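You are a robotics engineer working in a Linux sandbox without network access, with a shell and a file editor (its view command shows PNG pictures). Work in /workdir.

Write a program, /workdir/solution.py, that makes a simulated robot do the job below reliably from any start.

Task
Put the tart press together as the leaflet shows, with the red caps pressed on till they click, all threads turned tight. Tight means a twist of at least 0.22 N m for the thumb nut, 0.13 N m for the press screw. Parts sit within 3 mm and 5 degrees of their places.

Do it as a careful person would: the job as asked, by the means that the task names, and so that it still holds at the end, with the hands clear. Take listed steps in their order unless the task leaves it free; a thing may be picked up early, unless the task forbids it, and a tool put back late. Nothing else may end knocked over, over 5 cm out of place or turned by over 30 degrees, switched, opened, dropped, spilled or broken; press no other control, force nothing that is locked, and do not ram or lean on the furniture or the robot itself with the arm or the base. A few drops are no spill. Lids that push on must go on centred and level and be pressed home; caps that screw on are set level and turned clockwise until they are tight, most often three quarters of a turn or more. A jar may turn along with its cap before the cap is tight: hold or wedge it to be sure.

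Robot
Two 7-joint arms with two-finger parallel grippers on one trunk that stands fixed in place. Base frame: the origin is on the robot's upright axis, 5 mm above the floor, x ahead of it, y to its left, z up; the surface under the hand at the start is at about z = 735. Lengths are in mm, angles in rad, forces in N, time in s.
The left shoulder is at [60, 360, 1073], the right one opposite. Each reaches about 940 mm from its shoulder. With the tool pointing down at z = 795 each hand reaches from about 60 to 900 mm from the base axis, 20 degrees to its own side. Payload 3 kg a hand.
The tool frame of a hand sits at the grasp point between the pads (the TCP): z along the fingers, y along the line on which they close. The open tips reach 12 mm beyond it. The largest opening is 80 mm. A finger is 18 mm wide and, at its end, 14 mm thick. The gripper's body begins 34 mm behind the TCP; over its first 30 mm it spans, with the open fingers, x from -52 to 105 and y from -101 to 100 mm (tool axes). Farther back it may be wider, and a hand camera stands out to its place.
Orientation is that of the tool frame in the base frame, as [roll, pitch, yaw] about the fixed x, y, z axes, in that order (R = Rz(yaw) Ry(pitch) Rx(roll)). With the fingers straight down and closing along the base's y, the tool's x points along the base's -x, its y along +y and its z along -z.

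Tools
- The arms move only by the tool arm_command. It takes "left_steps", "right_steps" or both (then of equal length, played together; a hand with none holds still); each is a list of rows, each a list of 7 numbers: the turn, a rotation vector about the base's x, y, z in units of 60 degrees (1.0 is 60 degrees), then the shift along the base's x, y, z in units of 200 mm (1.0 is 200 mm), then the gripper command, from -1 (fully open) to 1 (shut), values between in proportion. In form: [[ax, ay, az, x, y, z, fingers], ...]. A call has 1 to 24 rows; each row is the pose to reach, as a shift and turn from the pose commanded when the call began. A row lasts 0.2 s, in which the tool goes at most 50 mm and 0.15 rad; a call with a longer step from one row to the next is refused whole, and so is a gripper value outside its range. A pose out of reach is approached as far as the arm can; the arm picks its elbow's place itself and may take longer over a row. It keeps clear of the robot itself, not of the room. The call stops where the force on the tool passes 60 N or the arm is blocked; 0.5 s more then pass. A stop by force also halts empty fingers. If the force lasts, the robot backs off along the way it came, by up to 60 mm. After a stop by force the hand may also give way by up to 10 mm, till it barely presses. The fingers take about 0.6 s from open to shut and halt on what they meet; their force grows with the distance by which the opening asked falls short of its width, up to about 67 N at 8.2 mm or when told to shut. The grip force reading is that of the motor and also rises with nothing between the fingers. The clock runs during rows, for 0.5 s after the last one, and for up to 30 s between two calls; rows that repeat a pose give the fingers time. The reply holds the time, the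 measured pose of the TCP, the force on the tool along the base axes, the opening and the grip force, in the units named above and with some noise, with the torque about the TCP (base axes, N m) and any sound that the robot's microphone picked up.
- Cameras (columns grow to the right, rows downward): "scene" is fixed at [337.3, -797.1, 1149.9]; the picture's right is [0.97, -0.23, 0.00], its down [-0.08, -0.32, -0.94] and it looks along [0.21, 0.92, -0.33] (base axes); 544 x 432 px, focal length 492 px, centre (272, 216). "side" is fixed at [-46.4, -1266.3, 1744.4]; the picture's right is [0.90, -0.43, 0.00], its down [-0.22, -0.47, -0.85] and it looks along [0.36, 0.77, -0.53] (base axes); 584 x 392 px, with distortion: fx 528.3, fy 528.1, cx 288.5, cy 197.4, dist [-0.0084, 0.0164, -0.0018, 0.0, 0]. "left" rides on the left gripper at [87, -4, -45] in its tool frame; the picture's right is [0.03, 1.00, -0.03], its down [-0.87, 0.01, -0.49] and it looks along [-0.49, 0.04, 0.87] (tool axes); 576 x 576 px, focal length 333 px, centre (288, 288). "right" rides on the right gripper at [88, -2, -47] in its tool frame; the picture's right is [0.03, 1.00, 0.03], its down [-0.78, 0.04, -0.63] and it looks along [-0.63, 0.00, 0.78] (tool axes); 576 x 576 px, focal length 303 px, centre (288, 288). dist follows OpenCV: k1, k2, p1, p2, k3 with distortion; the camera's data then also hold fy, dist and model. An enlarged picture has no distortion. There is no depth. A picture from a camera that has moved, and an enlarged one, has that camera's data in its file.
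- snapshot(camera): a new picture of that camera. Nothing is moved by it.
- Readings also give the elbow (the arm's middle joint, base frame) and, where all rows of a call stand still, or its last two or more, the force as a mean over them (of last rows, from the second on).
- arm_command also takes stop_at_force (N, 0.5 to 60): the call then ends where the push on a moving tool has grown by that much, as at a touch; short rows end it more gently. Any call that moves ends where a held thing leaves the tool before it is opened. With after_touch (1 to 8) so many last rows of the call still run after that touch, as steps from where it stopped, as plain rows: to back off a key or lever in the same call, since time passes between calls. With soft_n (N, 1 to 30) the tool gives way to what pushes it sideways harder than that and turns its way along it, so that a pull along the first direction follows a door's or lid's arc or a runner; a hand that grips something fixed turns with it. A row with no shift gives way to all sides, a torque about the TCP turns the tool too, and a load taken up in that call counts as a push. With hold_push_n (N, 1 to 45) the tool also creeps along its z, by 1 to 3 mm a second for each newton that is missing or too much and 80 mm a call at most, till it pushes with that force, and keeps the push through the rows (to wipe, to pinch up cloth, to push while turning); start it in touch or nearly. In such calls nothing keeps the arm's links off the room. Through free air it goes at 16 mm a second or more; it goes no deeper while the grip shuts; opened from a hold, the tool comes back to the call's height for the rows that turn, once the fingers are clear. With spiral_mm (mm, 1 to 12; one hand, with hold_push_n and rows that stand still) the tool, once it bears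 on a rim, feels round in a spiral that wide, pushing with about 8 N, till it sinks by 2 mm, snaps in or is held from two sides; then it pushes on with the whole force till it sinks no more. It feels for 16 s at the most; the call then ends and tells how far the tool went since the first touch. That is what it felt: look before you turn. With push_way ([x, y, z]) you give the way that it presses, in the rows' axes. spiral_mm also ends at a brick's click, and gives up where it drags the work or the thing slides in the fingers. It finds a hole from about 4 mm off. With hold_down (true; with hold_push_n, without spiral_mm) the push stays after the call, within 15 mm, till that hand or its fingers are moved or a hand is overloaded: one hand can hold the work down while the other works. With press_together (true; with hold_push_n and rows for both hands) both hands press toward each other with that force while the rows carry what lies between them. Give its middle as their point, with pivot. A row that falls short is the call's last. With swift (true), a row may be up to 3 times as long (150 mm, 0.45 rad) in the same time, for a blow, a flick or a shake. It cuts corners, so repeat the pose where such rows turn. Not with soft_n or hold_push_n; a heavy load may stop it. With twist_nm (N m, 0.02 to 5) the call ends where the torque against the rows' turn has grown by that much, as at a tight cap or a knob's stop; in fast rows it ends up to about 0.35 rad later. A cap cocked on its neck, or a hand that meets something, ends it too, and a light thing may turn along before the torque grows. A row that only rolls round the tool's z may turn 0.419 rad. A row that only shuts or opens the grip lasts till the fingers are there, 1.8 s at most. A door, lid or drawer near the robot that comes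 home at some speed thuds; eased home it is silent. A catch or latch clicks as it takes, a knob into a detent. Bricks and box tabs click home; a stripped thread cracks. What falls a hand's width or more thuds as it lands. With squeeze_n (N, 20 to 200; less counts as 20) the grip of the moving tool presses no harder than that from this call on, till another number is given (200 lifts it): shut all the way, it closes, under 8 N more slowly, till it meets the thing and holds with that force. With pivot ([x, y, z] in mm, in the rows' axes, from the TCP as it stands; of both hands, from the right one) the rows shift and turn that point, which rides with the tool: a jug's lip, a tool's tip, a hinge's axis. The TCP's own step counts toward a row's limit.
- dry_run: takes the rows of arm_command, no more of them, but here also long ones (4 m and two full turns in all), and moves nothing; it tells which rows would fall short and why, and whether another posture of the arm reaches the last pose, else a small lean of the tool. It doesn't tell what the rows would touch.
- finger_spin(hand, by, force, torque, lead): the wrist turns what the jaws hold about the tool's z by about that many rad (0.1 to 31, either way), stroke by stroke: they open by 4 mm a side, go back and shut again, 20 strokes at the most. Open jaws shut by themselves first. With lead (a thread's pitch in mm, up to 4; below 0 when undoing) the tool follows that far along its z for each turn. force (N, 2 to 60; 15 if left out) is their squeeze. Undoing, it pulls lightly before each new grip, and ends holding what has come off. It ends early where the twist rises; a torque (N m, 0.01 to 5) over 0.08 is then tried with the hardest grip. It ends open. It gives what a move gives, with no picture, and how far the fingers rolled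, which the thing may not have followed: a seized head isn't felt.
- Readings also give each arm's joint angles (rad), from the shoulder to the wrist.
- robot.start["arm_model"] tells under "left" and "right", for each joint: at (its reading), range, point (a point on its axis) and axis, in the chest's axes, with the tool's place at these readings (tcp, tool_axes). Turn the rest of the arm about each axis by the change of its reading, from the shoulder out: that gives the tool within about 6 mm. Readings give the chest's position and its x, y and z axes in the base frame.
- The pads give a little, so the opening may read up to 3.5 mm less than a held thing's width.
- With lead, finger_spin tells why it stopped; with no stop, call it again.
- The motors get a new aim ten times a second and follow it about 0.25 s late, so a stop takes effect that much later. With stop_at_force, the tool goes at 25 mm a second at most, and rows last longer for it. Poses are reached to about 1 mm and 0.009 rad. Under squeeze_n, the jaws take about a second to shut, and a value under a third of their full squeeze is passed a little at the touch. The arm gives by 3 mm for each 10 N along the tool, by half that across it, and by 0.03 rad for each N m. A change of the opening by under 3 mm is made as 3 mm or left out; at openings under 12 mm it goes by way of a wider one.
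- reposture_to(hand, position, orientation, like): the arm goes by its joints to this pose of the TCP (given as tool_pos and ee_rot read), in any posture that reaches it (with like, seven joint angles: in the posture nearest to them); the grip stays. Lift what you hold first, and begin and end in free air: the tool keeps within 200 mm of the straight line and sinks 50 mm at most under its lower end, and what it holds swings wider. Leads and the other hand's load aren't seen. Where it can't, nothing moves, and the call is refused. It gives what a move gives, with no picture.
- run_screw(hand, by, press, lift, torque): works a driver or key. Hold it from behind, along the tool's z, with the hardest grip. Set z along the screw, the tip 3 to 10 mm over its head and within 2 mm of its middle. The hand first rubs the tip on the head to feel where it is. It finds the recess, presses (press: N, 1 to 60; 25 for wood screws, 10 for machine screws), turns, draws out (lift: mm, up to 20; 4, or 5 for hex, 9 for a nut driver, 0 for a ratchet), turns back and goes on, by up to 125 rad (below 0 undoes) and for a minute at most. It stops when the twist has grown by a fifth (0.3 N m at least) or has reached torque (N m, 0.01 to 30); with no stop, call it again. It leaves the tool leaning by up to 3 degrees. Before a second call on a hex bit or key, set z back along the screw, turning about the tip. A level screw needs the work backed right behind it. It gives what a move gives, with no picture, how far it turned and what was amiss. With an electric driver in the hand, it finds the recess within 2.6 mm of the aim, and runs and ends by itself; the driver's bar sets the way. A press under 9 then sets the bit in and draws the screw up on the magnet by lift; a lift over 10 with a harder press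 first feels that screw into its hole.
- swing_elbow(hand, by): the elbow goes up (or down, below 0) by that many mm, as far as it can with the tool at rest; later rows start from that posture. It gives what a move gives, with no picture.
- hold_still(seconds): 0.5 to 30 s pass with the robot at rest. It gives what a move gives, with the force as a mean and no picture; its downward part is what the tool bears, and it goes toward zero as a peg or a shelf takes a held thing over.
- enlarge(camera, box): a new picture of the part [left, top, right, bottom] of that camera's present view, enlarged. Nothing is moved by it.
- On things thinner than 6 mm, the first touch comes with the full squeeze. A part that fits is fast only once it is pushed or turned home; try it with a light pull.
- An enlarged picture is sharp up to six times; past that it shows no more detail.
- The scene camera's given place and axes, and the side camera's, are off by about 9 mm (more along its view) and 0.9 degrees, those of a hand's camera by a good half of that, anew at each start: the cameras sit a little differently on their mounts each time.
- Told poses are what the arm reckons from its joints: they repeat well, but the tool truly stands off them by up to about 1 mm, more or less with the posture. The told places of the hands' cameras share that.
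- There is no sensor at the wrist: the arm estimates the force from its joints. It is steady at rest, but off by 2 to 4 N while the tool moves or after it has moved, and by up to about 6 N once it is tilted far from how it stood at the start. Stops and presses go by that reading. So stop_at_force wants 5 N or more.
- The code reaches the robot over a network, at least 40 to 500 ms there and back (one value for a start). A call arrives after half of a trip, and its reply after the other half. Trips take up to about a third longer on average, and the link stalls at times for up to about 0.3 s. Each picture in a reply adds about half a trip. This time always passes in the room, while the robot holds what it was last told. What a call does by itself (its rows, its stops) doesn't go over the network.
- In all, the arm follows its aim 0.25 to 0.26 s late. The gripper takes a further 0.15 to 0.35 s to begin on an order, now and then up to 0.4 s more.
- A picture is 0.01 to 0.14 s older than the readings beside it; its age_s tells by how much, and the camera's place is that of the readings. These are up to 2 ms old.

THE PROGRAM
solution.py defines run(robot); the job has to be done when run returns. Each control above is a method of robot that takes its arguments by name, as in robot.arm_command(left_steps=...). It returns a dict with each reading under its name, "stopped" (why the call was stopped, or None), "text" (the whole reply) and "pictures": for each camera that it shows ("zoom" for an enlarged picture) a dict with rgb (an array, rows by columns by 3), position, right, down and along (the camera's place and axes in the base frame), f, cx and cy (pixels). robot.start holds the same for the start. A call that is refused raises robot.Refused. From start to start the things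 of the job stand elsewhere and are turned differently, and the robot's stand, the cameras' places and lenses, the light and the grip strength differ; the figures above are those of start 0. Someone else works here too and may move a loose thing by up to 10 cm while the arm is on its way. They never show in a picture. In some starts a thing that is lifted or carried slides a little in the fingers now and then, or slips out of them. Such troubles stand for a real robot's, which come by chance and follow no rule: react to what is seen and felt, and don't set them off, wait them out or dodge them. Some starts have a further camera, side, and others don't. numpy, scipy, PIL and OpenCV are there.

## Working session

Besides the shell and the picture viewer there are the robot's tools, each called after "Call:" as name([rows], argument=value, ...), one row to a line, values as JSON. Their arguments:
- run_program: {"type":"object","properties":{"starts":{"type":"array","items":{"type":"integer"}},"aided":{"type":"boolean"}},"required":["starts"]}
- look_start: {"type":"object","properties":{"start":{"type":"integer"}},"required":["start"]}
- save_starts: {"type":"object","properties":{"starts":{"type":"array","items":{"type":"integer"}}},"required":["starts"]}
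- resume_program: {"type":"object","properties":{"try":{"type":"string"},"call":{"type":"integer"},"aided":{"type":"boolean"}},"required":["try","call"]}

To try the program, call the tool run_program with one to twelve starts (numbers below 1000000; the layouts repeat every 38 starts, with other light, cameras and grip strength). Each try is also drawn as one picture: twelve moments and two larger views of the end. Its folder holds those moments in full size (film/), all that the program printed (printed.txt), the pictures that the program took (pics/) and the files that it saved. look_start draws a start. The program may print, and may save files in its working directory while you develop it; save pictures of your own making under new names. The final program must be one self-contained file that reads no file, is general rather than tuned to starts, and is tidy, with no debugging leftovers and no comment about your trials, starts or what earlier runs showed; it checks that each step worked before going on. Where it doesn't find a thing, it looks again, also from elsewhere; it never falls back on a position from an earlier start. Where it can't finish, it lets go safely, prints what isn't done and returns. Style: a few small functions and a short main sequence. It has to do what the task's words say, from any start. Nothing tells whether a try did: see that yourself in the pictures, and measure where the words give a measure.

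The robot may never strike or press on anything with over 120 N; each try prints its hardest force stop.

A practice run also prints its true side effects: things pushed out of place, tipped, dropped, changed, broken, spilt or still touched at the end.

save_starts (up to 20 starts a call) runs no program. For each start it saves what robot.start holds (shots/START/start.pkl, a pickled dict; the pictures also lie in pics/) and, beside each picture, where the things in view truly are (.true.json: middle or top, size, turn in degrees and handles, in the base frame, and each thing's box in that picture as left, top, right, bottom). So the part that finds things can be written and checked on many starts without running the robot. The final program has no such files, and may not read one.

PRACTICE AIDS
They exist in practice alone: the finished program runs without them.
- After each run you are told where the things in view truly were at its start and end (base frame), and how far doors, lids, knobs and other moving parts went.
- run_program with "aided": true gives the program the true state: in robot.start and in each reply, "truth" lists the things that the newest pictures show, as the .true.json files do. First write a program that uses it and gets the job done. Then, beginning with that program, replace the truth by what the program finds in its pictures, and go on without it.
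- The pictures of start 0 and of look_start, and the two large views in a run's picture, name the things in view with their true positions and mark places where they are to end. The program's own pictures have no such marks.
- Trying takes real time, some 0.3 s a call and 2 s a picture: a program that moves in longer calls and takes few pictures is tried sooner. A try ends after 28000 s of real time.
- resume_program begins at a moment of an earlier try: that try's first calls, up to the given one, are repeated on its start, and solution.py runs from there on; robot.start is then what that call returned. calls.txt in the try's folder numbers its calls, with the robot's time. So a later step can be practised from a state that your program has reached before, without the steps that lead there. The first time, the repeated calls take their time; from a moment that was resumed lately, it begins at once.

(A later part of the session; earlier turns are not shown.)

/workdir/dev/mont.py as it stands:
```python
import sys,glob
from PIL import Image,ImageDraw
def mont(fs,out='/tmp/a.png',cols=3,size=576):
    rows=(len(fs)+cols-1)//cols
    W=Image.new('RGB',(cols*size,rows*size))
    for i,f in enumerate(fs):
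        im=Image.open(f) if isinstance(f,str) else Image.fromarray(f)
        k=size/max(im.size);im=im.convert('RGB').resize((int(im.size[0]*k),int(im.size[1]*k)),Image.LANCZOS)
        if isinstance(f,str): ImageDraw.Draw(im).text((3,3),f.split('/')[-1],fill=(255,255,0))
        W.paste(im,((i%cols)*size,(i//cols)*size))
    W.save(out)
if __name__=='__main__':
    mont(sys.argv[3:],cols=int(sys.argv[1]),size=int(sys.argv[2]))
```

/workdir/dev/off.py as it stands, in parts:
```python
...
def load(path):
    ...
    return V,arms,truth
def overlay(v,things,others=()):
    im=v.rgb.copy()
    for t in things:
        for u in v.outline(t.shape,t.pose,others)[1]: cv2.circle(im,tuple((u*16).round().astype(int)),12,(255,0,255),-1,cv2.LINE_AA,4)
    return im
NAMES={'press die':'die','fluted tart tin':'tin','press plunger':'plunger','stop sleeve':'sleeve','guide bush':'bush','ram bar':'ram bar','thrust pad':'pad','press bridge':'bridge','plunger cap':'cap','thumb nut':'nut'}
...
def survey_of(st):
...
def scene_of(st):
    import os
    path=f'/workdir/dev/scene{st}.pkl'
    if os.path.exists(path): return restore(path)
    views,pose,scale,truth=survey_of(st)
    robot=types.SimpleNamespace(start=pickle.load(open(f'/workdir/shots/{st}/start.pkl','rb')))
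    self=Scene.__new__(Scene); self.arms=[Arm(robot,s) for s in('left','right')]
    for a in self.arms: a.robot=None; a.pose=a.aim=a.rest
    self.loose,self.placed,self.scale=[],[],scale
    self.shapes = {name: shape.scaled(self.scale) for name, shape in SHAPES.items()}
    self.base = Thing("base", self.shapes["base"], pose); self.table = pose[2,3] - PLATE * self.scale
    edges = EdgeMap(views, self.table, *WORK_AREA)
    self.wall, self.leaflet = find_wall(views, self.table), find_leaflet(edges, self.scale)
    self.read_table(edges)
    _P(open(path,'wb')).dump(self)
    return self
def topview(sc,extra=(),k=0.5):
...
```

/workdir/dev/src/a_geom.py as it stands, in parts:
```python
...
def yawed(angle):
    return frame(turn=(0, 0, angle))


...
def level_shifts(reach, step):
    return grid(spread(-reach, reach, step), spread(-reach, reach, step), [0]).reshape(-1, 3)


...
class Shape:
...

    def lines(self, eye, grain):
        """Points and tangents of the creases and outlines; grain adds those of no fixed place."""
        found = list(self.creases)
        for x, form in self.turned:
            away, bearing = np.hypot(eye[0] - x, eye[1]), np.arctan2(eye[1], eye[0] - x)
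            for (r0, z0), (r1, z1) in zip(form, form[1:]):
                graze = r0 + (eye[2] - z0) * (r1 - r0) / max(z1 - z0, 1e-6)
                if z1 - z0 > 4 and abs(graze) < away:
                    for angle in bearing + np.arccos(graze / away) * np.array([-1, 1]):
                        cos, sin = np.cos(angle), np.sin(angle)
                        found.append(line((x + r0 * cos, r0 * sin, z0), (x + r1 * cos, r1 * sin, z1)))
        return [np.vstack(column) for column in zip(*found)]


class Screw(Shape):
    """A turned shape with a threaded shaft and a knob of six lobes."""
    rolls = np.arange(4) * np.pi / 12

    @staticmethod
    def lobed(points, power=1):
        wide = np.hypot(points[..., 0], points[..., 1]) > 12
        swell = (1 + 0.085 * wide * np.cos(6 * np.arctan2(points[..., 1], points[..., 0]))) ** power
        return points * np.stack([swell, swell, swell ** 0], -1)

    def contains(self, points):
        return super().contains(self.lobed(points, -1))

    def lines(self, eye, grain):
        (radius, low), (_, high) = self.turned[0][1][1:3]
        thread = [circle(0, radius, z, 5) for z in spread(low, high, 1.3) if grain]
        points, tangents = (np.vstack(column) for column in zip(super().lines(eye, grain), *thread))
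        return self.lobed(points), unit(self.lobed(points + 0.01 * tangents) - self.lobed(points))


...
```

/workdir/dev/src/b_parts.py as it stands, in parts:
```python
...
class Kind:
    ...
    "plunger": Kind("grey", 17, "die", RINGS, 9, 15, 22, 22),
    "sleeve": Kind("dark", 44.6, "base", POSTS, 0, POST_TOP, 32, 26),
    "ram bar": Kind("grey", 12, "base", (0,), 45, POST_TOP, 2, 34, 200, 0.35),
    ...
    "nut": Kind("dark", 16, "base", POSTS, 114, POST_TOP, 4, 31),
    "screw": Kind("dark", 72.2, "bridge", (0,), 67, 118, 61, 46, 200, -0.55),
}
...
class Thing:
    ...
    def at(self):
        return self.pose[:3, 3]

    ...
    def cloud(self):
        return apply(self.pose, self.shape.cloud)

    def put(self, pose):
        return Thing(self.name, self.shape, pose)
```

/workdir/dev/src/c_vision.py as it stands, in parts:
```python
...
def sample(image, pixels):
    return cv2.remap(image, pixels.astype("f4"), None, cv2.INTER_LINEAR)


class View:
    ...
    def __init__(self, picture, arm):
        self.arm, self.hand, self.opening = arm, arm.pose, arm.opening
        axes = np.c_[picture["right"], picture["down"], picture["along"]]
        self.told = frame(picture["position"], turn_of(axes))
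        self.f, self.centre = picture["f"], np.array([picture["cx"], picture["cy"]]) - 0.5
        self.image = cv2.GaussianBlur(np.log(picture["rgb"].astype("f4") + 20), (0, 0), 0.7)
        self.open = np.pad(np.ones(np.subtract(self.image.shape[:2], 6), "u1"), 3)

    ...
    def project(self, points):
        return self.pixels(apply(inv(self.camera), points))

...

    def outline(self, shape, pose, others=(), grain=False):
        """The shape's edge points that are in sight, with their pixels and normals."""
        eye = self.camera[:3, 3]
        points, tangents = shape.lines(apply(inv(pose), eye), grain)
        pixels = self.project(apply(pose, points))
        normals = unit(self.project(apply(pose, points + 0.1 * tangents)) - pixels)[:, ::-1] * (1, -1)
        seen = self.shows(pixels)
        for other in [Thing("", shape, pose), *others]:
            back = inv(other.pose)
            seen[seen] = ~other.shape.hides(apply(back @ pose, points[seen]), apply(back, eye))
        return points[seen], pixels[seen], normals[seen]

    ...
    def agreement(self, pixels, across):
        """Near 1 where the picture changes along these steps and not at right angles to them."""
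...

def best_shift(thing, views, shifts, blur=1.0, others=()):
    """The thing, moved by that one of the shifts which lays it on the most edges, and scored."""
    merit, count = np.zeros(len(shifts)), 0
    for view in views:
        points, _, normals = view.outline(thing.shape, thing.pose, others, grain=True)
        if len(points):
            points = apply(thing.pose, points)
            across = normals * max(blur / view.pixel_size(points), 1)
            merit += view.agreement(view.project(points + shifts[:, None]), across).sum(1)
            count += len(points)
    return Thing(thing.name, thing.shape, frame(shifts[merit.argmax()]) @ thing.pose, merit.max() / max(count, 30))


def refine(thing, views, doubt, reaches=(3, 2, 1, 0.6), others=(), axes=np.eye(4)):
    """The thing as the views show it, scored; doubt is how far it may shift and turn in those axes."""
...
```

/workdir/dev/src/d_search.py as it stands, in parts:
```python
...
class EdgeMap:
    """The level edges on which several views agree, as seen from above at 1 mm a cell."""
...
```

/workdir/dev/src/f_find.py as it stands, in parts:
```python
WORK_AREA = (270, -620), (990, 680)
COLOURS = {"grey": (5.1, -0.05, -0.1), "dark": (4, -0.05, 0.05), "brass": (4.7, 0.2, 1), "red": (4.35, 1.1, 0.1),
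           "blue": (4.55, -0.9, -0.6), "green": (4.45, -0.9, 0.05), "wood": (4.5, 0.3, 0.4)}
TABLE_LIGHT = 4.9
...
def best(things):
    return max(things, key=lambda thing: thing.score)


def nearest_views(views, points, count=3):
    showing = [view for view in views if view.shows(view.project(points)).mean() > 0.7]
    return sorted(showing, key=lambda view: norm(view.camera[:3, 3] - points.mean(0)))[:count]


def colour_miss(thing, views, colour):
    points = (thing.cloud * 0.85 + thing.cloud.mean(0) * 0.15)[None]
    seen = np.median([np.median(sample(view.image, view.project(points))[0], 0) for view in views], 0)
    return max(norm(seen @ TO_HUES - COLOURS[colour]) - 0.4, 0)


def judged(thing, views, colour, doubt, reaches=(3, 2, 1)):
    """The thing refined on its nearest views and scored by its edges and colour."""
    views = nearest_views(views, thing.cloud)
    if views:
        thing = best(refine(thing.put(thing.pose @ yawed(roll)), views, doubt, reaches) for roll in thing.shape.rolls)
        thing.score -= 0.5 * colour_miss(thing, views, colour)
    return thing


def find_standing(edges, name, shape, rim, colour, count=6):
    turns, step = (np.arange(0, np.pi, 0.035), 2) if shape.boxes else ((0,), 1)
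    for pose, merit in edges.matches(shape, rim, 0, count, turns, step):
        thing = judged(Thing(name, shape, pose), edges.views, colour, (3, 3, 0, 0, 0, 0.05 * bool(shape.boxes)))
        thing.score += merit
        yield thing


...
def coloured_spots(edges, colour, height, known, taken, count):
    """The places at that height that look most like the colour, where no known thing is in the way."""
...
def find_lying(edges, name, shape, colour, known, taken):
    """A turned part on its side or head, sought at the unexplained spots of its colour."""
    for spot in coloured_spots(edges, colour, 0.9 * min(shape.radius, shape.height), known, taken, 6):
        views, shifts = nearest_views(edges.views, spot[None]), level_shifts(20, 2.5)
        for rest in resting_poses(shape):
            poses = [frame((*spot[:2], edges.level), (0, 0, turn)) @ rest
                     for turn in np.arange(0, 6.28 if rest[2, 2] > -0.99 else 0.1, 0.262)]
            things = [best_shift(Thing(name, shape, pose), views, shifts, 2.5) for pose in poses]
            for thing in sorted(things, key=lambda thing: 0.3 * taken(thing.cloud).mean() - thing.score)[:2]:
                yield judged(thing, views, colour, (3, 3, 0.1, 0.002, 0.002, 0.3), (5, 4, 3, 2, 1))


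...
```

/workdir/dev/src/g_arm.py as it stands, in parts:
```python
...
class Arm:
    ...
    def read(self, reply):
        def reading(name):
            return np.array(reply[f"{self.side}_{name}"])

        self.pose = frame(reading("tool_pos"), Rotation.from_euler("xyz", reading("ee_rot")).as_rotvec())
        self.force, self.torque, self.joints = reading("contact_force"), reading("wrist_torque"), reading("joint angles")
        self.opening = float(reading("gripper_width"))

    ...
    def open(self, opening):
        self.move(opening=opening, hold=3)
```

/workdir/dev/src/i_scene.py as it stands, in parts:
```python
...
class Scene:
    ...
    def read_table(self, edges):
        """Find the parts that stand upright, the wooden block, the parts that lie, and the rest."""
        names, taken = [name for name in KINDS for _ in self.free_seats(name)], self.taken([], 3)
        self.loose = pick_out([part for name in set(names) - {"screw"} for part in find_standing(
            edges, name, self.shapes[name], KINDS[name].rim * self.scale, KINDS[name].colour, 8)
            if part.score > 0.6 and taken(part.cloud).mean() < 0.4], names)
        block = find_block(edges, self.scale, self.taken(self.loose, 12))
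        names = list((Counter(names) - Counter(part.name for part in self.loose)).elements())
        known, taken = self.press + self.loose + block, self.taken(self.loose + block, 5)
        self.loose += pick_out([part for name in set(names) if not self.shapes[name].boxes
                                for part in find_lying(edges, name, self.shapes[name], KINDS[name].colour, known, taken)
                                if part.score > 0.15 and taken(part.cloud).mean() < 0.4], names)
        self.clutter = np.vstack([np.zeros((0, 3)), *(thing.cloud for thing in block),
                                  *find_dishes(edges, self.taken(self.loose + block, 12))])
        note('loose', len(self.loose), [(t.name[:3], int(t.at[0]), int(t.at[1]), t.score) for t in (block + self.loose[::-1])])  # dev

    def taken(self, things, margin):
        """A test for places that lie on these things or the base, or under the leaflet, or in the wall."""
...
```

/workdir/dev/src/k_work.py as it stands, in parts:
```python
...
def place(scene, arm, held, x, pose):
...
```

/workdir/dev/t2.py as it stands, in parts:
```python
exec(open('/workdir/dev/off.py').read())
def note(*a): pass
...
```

```bash
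cd /workdir/dev; python3 - <<'EOF'
p='src/f_find.py';s=open(p).read()
s=s.replace('''"dark": (4, -0.05, 0.05), "brass": (4.7, 0.2, 1), "red": (4.35, 1.1, 0.1),
           "blue": (4.55, -0.9, -0.6), "green": (4.45, -0.9, 0.05), "wood": (4.5, 0.3, 0.4)}''','''"dark": (4.05, -0.05, 0), "black": (3.55, -0.05, -0.05), "brass": (4.6, 0.2, 0.9),
           "red": (4.4, 1.1, 0.1), "blue": (4.6, -0.85, -0.6), "green": (4.45, -0.9, 0.05), "wood": (4.5, 0.3, 0.4)}''')
s=s.replace("WORK_AREA = (270, -620), (990, 680)","WORK_AREA = (280, -620), (990, 640)")
open(p,'w').write(s)
p='src/b_parts.py';s=open(p).read()
s=s.replace('"sleeve": Kind("dark"','"sleeve": Kind("black"').replace('"screw": Kind("dark"','"screw": Kind("black"')
open(p,'w').write(s)
EOF
cat > t3.py <<'EOF'
exec(open('/workdir/dev/off.py').read())
import os,json
def note(*a): pass
for st in map(int,sys.argv[1:]):
    if os.path.exists(f'scene{st}.pkl'): os.remove(f'scene{st}.pkl')
    sc=scene_of(st); V=survey_of(st)[0]; bad=[]
    T={}
    for f in glob.glob(f'/workdir/shots/{st}/pics/*.true.json')+glob.glob(f'/workdir/shots/{st}/*.true.json'):
        j=json.load(open(f)); j=j if isinstance(j,list) else j['things']
        for t in j: T[tuple(t['middle'][:2])]=NAMES.get(t['name'])
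    bad=[(n,p) for p,n in T.items() if not any(t.name==n and norm(t.at[:2]-p)<4 for t in sc.loose)]
    im=np.zeros((180,180,3),'u1')
    for t in sc.loose:
        if t.name=='screw':
            v=nearest_views(V,t.cloud)[0]; im=cv2.resize(cv2.getRectSubPix(overlay(v,[t]),(90,90),tuple(v.project(t.cloud.mean(0)[None])[0])),(180,180))
            cv2.putText(im,f'{st} {t.score:.2f}',(2,14),0,.5,(255,255,255))
    cv2.imwrite(f'/tmp/s{st}.png',im[...,::-1])
    if bad or len(sc.loose)<18: print(st,len(sc.loose),bad)
EOF
export OMP_NUM_THREADS=1 OPENBLAS_NUM_THREADS=1; python3 t3.py $(seq 0 13) & python3 t3.py $(seq 14 27); wait; python3 -c "
import cv2,numpy as np
cv2.imwrite('/tmp/a.png',np.vstack([np.hstack([cv2.imread(f'/tmp/s{7*r+c}.png') for c in range(7)]) for r in range(4)]))"
```

```text
Traceback (most recent call last):
  File "/workdir/dev/t3.py", line 10, in <module>
    for t in j: T[tuple(t['middle'][:2])]=NAMES.get(t['name'])
                        ~^^^^^^^^^^
KeyError: 'middle'
Traceback (most recent call last):
  File "/workdir/dev/t3.py", line 10, in <module>
    for t in j: T[tuple(t['middle'][:2])]=NAMES.get(t['name'])
                        ~^^^^^^^^^^
KeyError: 'middle'
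[ WARN:0@0.006] global loadsave.cpp:275 findDecoder imread_('/tmp/s0.png'): can't open/read file: check file path/integrity
[ WARN:0@0.006] global loadsave.cpp:275 findDecoder imread_('/tmp/s1.png'): can't open/read file: check file path/integrity
[ WARN:0@0.006] global loadsave.cpp:275 findDecoder imread_('/tmp/s2.png'): can't open/read file: check file path/integrity
[ WARN:0@0.006] global loadsave.cpp:275 findDecoder imread_('/tmp/s3.png'): can't open/read file: check file path/integrity
[ WARN:0@0.006] global loadsave.cpp:275 findDecoder imread_('/tmp/s4.png'): can't open/read file: check file path/integrity
[ WARN:0@0.006] global loadsave.cpp:275 findDecoder imread_('/tmp/s5.png'): can't open/read file: check file path/integrity
[ WARN:0@0.006] global loadsave.cpp:275 findDecoder imread_('/tmp/s6.png'): can't open/read file: check file path/integrity
[ WARN:0@0.007] global loadsave.cpp:275 findDecoder imread_('/tmp/s7.png'): can't open/read file: check file path/integrity
[ WARN:0@0.007] global loadsave.cpp:275 findDecoder imread_('/tmp/s8.png'): can't open/read file: check file path/integrity
[ WARN:0@0.007] global loadsave.cpp:275 findDecoder imread_('/tmp/s9.png'): can't open/read file: check file path/integrity
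[ WARN:0@0.007] global loadsave.cpp:275 findDecoder imread_('/tmp/s10.png'): can't open/read file: check file path/integrity
[ WARN:0@0.007] global loadsave.cpp:275 findDecoder imread_('/tmp/s11.png'): can't open/read file: check file path/integrity
[ WARN:0@0.007] global loadsave.cpp:275 findDecoder imread_('/tmp/s12.png'): can't open/read file: check file path/integrity
[ WARN:0@0.007] global loadsave.cpp:275 findDecoder imread_('/tmp/s13.png'): can't open/read file: check file path/integrity
[ WARN:0@0.007] global loadsave.cpp:275 findDecoder imread_('/tmp/s14.png'): can't open/read file: check file path/integrity
[ WARN:0@0.007] global loadsave.cpp:275 findDecoder imread_('/tmp/s15.png'): can't open/read file: check file path/integrity
[ WARN:0@0.007] global loadsave.cpp:275 findDecoder imread_('/tmp/s16.png'): can't open/read file: check file path/integrity
[ WARN:0@0.007] global loadsave.cpp:275 findDecoder imread_('/tmp/s17.png'): can't open/read file: check file path/integrity
[ WARN:0@0.007] global loadsave.cpp:275 findDecoder imread_('/tmp/s18.png'): can't open/read file: check file path/integrity
[ WARN:0@0.007] global loadsave.cpp:275 findDecoder imread_('/tmp/s19.png'): can't open/read file: check file path/integrity
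[ WARN:0@0.007] global loadsave.cpp:275 findDecoder imread_('/tmp/s20.png'): can't open/read file: check file path/integrity
[ WARN:0@0.007] global loadsave.cpp:275 findDecoder imread_('/tmp/s21.png'): can't open/read file: check file path/integrity
[ WARN:0@0.007] global loadsave.cpp:275 findDecoder imread_('/tmp/s22.png'): can't open/read file: check file path/integrity
[ WARN:0@0.007] global loadsave.cpp:275 findDecoder imread_('/tmp/s23.png'): can't open/read file: check file path/integrity
[ WARN:0@0.007] global loadsave.cpp:275 findDecoder imread_('/tmp/s24.png'): can't open/read file: check file path/integrity
[ WARN:0@0.007] global loadsave.cpp:275 findDecoder imread_('/tmp/s25.png'): can't open/read file: check file path/integrity
[ WARN:0@0.007] global loadsave.cpp:275 findDecoder imread_('/tmp/s26.png'): can't open/read file: check file path/integrity
[ WARN:0@0.007] global loadsave.cpp:275 findDecoder imread_('/tmp/s27.png'): can't open/read file: check file path/integrity
Traceback (most recent call last):
  File "<string>", line 3, in <module>
    cv2.imwrite('/tmp/a.png',np.vstack([np.hstack([cv2.imread(f'/tmp/s{7*r+c}.png') for c in range(7)]) for r in range(4)]))
    ~~~~~~~~~~~^^^^^^^^^^^^^^^^^^^^^^^^^^^^^^^^^^^^^^^^^^^^^^^^^^^^^^^^^^^^^^^^^^^^^^^^^^^^^^^^^^^^^^^^^^^^^^^^^^^^^^^^^^^^^
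cv2.error: OpenCV(4.12.0) :-1: error: (-5:Bad argument) in function 'imwrite'
> Overload resolution failed:
>  - img data type = object is not supported
>  - Expected Ptr<cv::UMat> for argument 'img'
```

View /tmp/a.png

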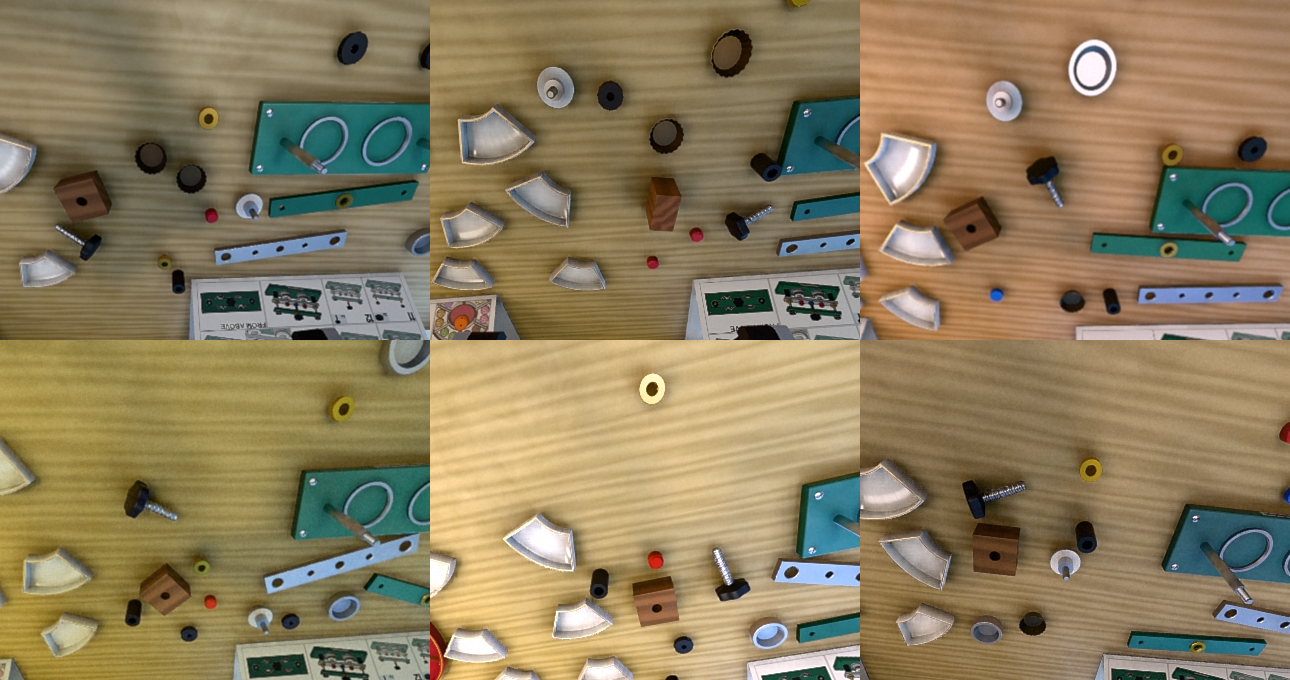

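```bash
cd /workdir/dev; K=$(python3 -c "
import json,glob
j=json.load(open(glob.glob('/workdir/shots/0/pics/*.true.json')[0])); j=j if isinstance(j,list) else j['things']; print([k for k in j[0] if 'mid' in k or 'cent' in k or 'pos' in k][0])"); echo "key $K"; [ -n "$K" ] || exit; sed -i "s/t\['middle'\]/t['$K']/" t3.py
export OMP_NUM_THREADS=1 OPENBLAS_NUM_THREADS=1; python3 t3.py $(seq 0 13) 2>&1 | tail -8 & python3 t3.py $(seq 14 27) 2>&1 | tail -8; wait; cat > t3m.py <<'EOF'
import cv2,numpy as np
cv2.imwrite('/tmp/a.png',np.vstack([np.hstack([cv2.imread(f'/tmp/s{7*r+c}.png') for c in range(7)]) for r in range(4)]))
EOF
python3 t3m.py 2>&1 | tail -1
```

```text
key centre
21 17 []
22 17 []
26 17 []
```

View /tmp/a.png

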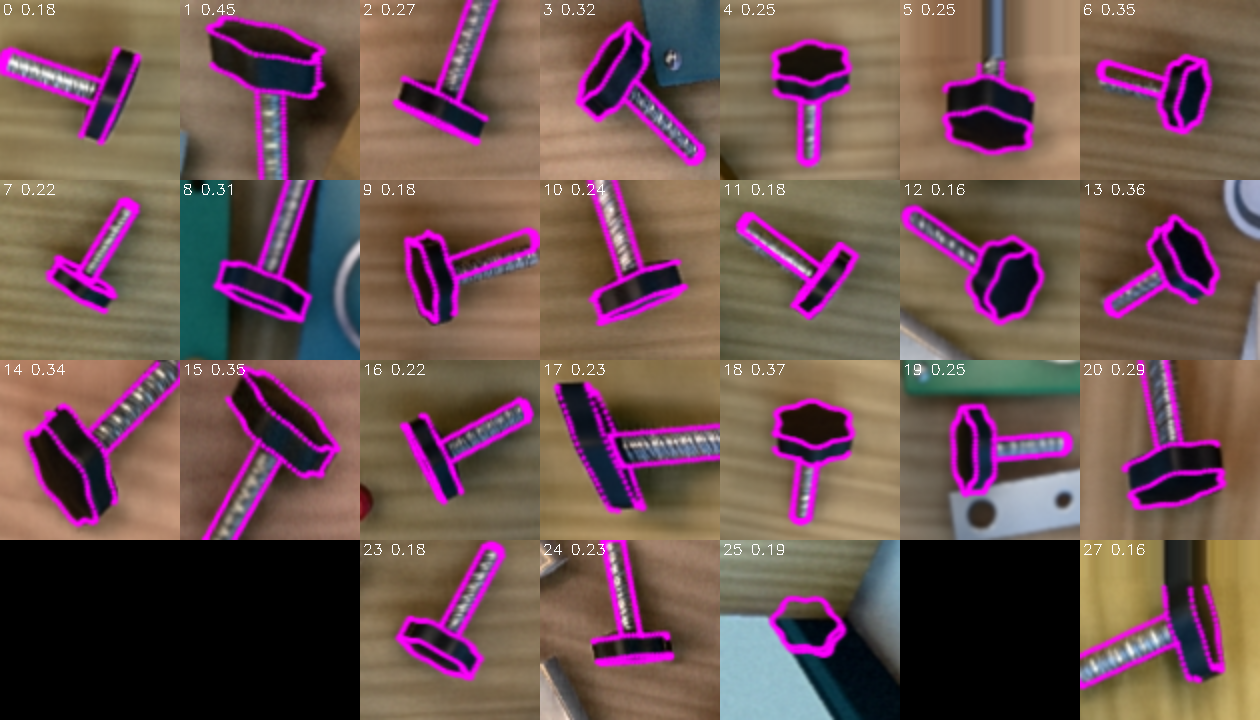

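```bash
cd /workdir/dev; python3 - <<'EOF'
exec(open('/workdir/dev/off.py').read())
for st in (21,22,26):
    sc=scene_of(st); V=survey_of(st)[0]; loose=[t for t in sc.loose if t.name!='screw']
    edges=EdgeMap([],sc.table,*WORK_AREA); edges.views=V
    print(st,[s[:2].astype(int).tolist() for s in coloured_spots(edges,'black',20,sc.press+loose,sc.taken(loose,5),6)])
    for t in list(find_lying(edges,'screw',sc.shapes['screw'],'black',sc.press+loose,sc.taken(loose,5)))[:2]: print('  ',t.at,t.pose[:3,2],round(t.score,2),round(colour_miss(t,nearest_views(V,t.cloud),'black'),2))
EOF
```

```text
21 [[559, -305], [289, 385], [622, -389], [646, -431], [283, 205], [280, 58]]
   [ 532.69 -300.93  746.66] [ 0.92 -0.27  0.28] -0.33 0.78
   [ 536.43 -298.51  746.65] [ 0.85 -0.44  0.28] -0.36 0.85
22 [[571, -344], [283, 394], [712, -302], [280, 22], [880, -59], [730, -344]]
   [ 537.26 -317.38  742.43] [ 0.94 -0.18  0.28] -0.33 0.94
   [ 544.6  -333.1   742.43] [0.96 0.01 0.28] -0.36 0.97
26 [[616, -404], [316, 112], [343, 49], [352, 145], [334, -47], [934, -65]]
   [ 587.93 -372.85  750.88] [ 0.92 -0.26  0.28] 0.01 0.35
   [ 584.61 -427.36  750.88] [0.93 0.25 0.28] -0.22 0.71
```

```bash
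cd /workdir/dev; python3 - <<'EOF'
p='src/a_geom.py';s=open(p).read()
s=s.replace('''    def lines(self, eye, grain):
        """Points and tangents of the creases and outlines; grain adds those of no fixed place."""''','''    def lines(self, eye):
        """Points and tangents of the creases and outlines."""''')
a=s.index("    def lines(self, eye, grain):");b=s.index("        return self.lobed(points), unit")
s=s[:a]+'''    def lines(self, eye):
        points, tangents = super().lines(eye)
'''+s[b:]
s=s.replace("with a threaded shaft and a knob of six lobes","with a knob of six lobes")
open(p,'w').write(s)
p='src/c_vision.py';s=open(p).read()
s=s.replace("others=(), grain=False):","others=()):").replace("eye), grain)","eye))").replace("others, grain=True)","others)")
s=s.replace('''        self.open = np.pad(''','''        self.striking = np.tanh(norm(self.image - np.log(cv2.medianBlur(picture["rgb"], 91) + np.float32(20)), axis=2) ** 2 * 3)
        self.open = np.pad(''')
s=s.replace('''def best_shift(thing, views, shifts, blur=1.0, others=()):
    """The thing, moved by that one of the shifts which lays it on the most edges, and scored."""
''','''def best_shift(thing, views, shifts, blur=1.0, others=(), fill=0):
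    """The thing, moved by that one of the shifts which lays it on the most edges, and scored.

    fill is the weight for covering pixels that are unlike their surroundings.
    """
''')
s=s.replace('''            merit += view.agreement(view.project(points + shifts[:, None]), across).sum(1)
''','''            merit += view.agreement(view.project(points + shifts[:, None]), across).sum(1)
            merit += fill * len(points) * sample(view.striking, view.project(thing.cloud[::5] + shifts[:, None])).mean(1)
''')
open(p,'w').write(s)
p='src/f_find.py';s=open(p).read()
s=s.replace("level_shifts(20, 2.5)","level_shifts(24, 3)").replace("views, shifts, 2.5) for pose in poses]","views, shifts, 2.5, fill=1) for pose in poses]")
s=s.replace('''                yield judged(thing, views, colour, (3, 3, 0.1, 0.002, 0.002, 0.3), (5, 4, 3, 2, 1))
''','''                yield judged(thing, views, colour, (3, 3, 0.1, 0.002, 0.002, 0.3), (4, 3, 2, 1))
''')
s=s.replace('''    """The thing refined on its nearest views and scored by its edges and colour."""
    views = nearest_views(views, thing.cloud)
    if views:
        thing = best(refine(thing.put(thing.pose @ yawed(roll)), views, doubt, reaches) for roll in thing.shape.rolls)
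        thing.score -= 0.5 * colour_miss(thing, views, colour)
    return thing
''','''    """The thing refined on its nearest views; its edges and colour add to its score."""
    views = nearest_views(views, thing.cloud)
    if not views:
        return thing
    seen = best(refine(thing.put(thing.pose @ yawed(roll)), views, doubt, reaches) for roll in thing.shape.rolls)
    seen.score += thing.score - 0.5 * colour_miss(seen, views, colour)
    return seen
''')
s=s.replace('''        thing = judged(Thing(name, shape, pose), edges.views, colour, (3, 3, 0, 0, 0, 0.05 * bool(shape.boxes)))
        thing.score += merit
        yield thing
''','''        yield judged(Thing(name, shape, pose, merit), edges.views, colour, (3, 3, 0, 0, 0, 0.05 * bool(shape.boxes)))
''')
open(p,'w').write(s)
EOF
cat > t4.py <<'EOF'
exec(open('/workdir/dev/off.py').read())
for st in map(int,sys.argv[1:]):
    sc=scene_of(st); V=survey_of(st)[0]; loose=[t for t in sc.loose if t.name!='screw']
    edges=EdgeMap([],sc.table,*WORK_AREA); edges.views=V
    F=list(find_lying(edges,'screw',sc.shapes['screw'],'black',sc.press+loose,sc.taken(loose,5))); t=best(F)
    o=best([f for f in F if norm(f.at-t.at)>25])
    print(f'{st}: {t.score:.2f}/{o.score:.2f}',end='; ')
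    v=nearest_views(V,t.cloud)[0]; im=cv2.resize(cv2.getRectSubPix(overlay(v,[t]),(100,100),tuple(v.project(t.cloud.mean(0)[None])[0])),(120,120))
    cv2.imwrite(f'/tmp/s{st}.png',im[...,::-1])
EOF
export OMP_NUM_THREADS=1 OPENBLAS_NUM_THREADS=1; python3 t4.py $(seq 0 13) 2>&1 | tail -8 & python3 t4.py $(seq 14 27) 2>&1 | tail -8; wait; python3 t3m.py 2>&1 | tail -1
```

```text
0: 1.83/0.97; 1: 1.85/1.26; 2: 1.78/1.49; 3: 1.70/1.29; 4: 1.83/1.22; 5: 1.73/1.22; 6: 2.03/1.14; 7: 1.89/1.02; 8: 1.72/1.05; 9: 1.64/1.36; 10: 1.74/1.31; 11: 1.86/1.27; 12: 1.66/1.22; 13: 1.86/1.10; 14: 1.87/1.05; 15: 1.76/1.44; 16: 1.72/1.19; 17: 1.80/1.07; 18: 1.98/1.22; 19: 1.81/1.22; 20: 1.82/1.19; 21: 1.60/1.16; 22: 1.65/1.14; 23: 1.67/1.29; 24: 1.83/1.06; 25: 1.64/1.42; 26: 1.63/1.03; 27: 1.77/1.29; 
```

View /tmp/a.png

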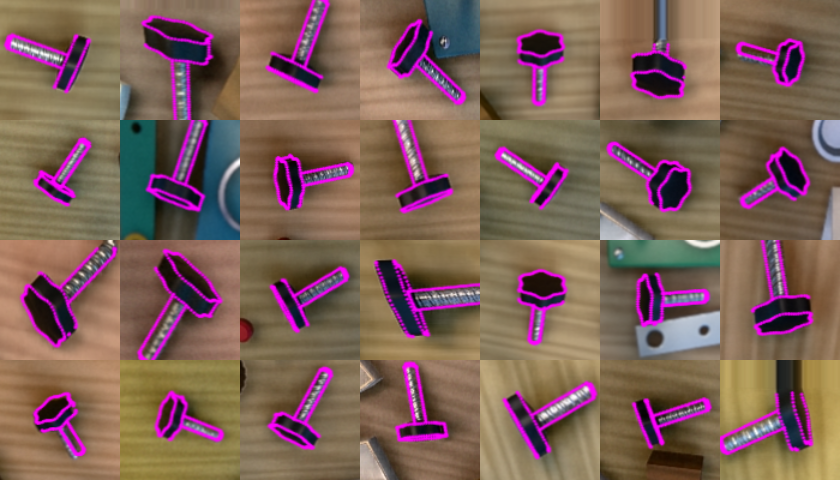

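```bash
cd /workdir/dev; sed -i 's/if part.score > 0.15 and/if part.score > 1.2 and/' src/i_scene.py; export OMP_NUM_THREADS=1 OPENBLAS_NUM_THREADS=1; python3 t3.py $(seq 0 13) 2>&1 | tail -8 & python3 t3.py $(seq 14 27) 2>&1 | tail -8; wait; cat > t1.py <<'EOF'
exec(open('/workdir/dev/off.py').read())
ims=[]
for st in range(28):
    sc=scene_of(st); im=topview(sc)[50:290,150:480].copy(); cv2.putText(im,str(st),(5,20),0,.7,(0,0,0)); cv2.rectangle(im,(0,0),(329,239),(0,0,0)); ims.append(im)
cv2.imwrite('/tmp/b.png',np.vstack([np.hstack(ims[i:i+4]) for i in range(0,28,4)])[...,::-1])
EOF
python3 t1.py
```

```text
(no output)
```

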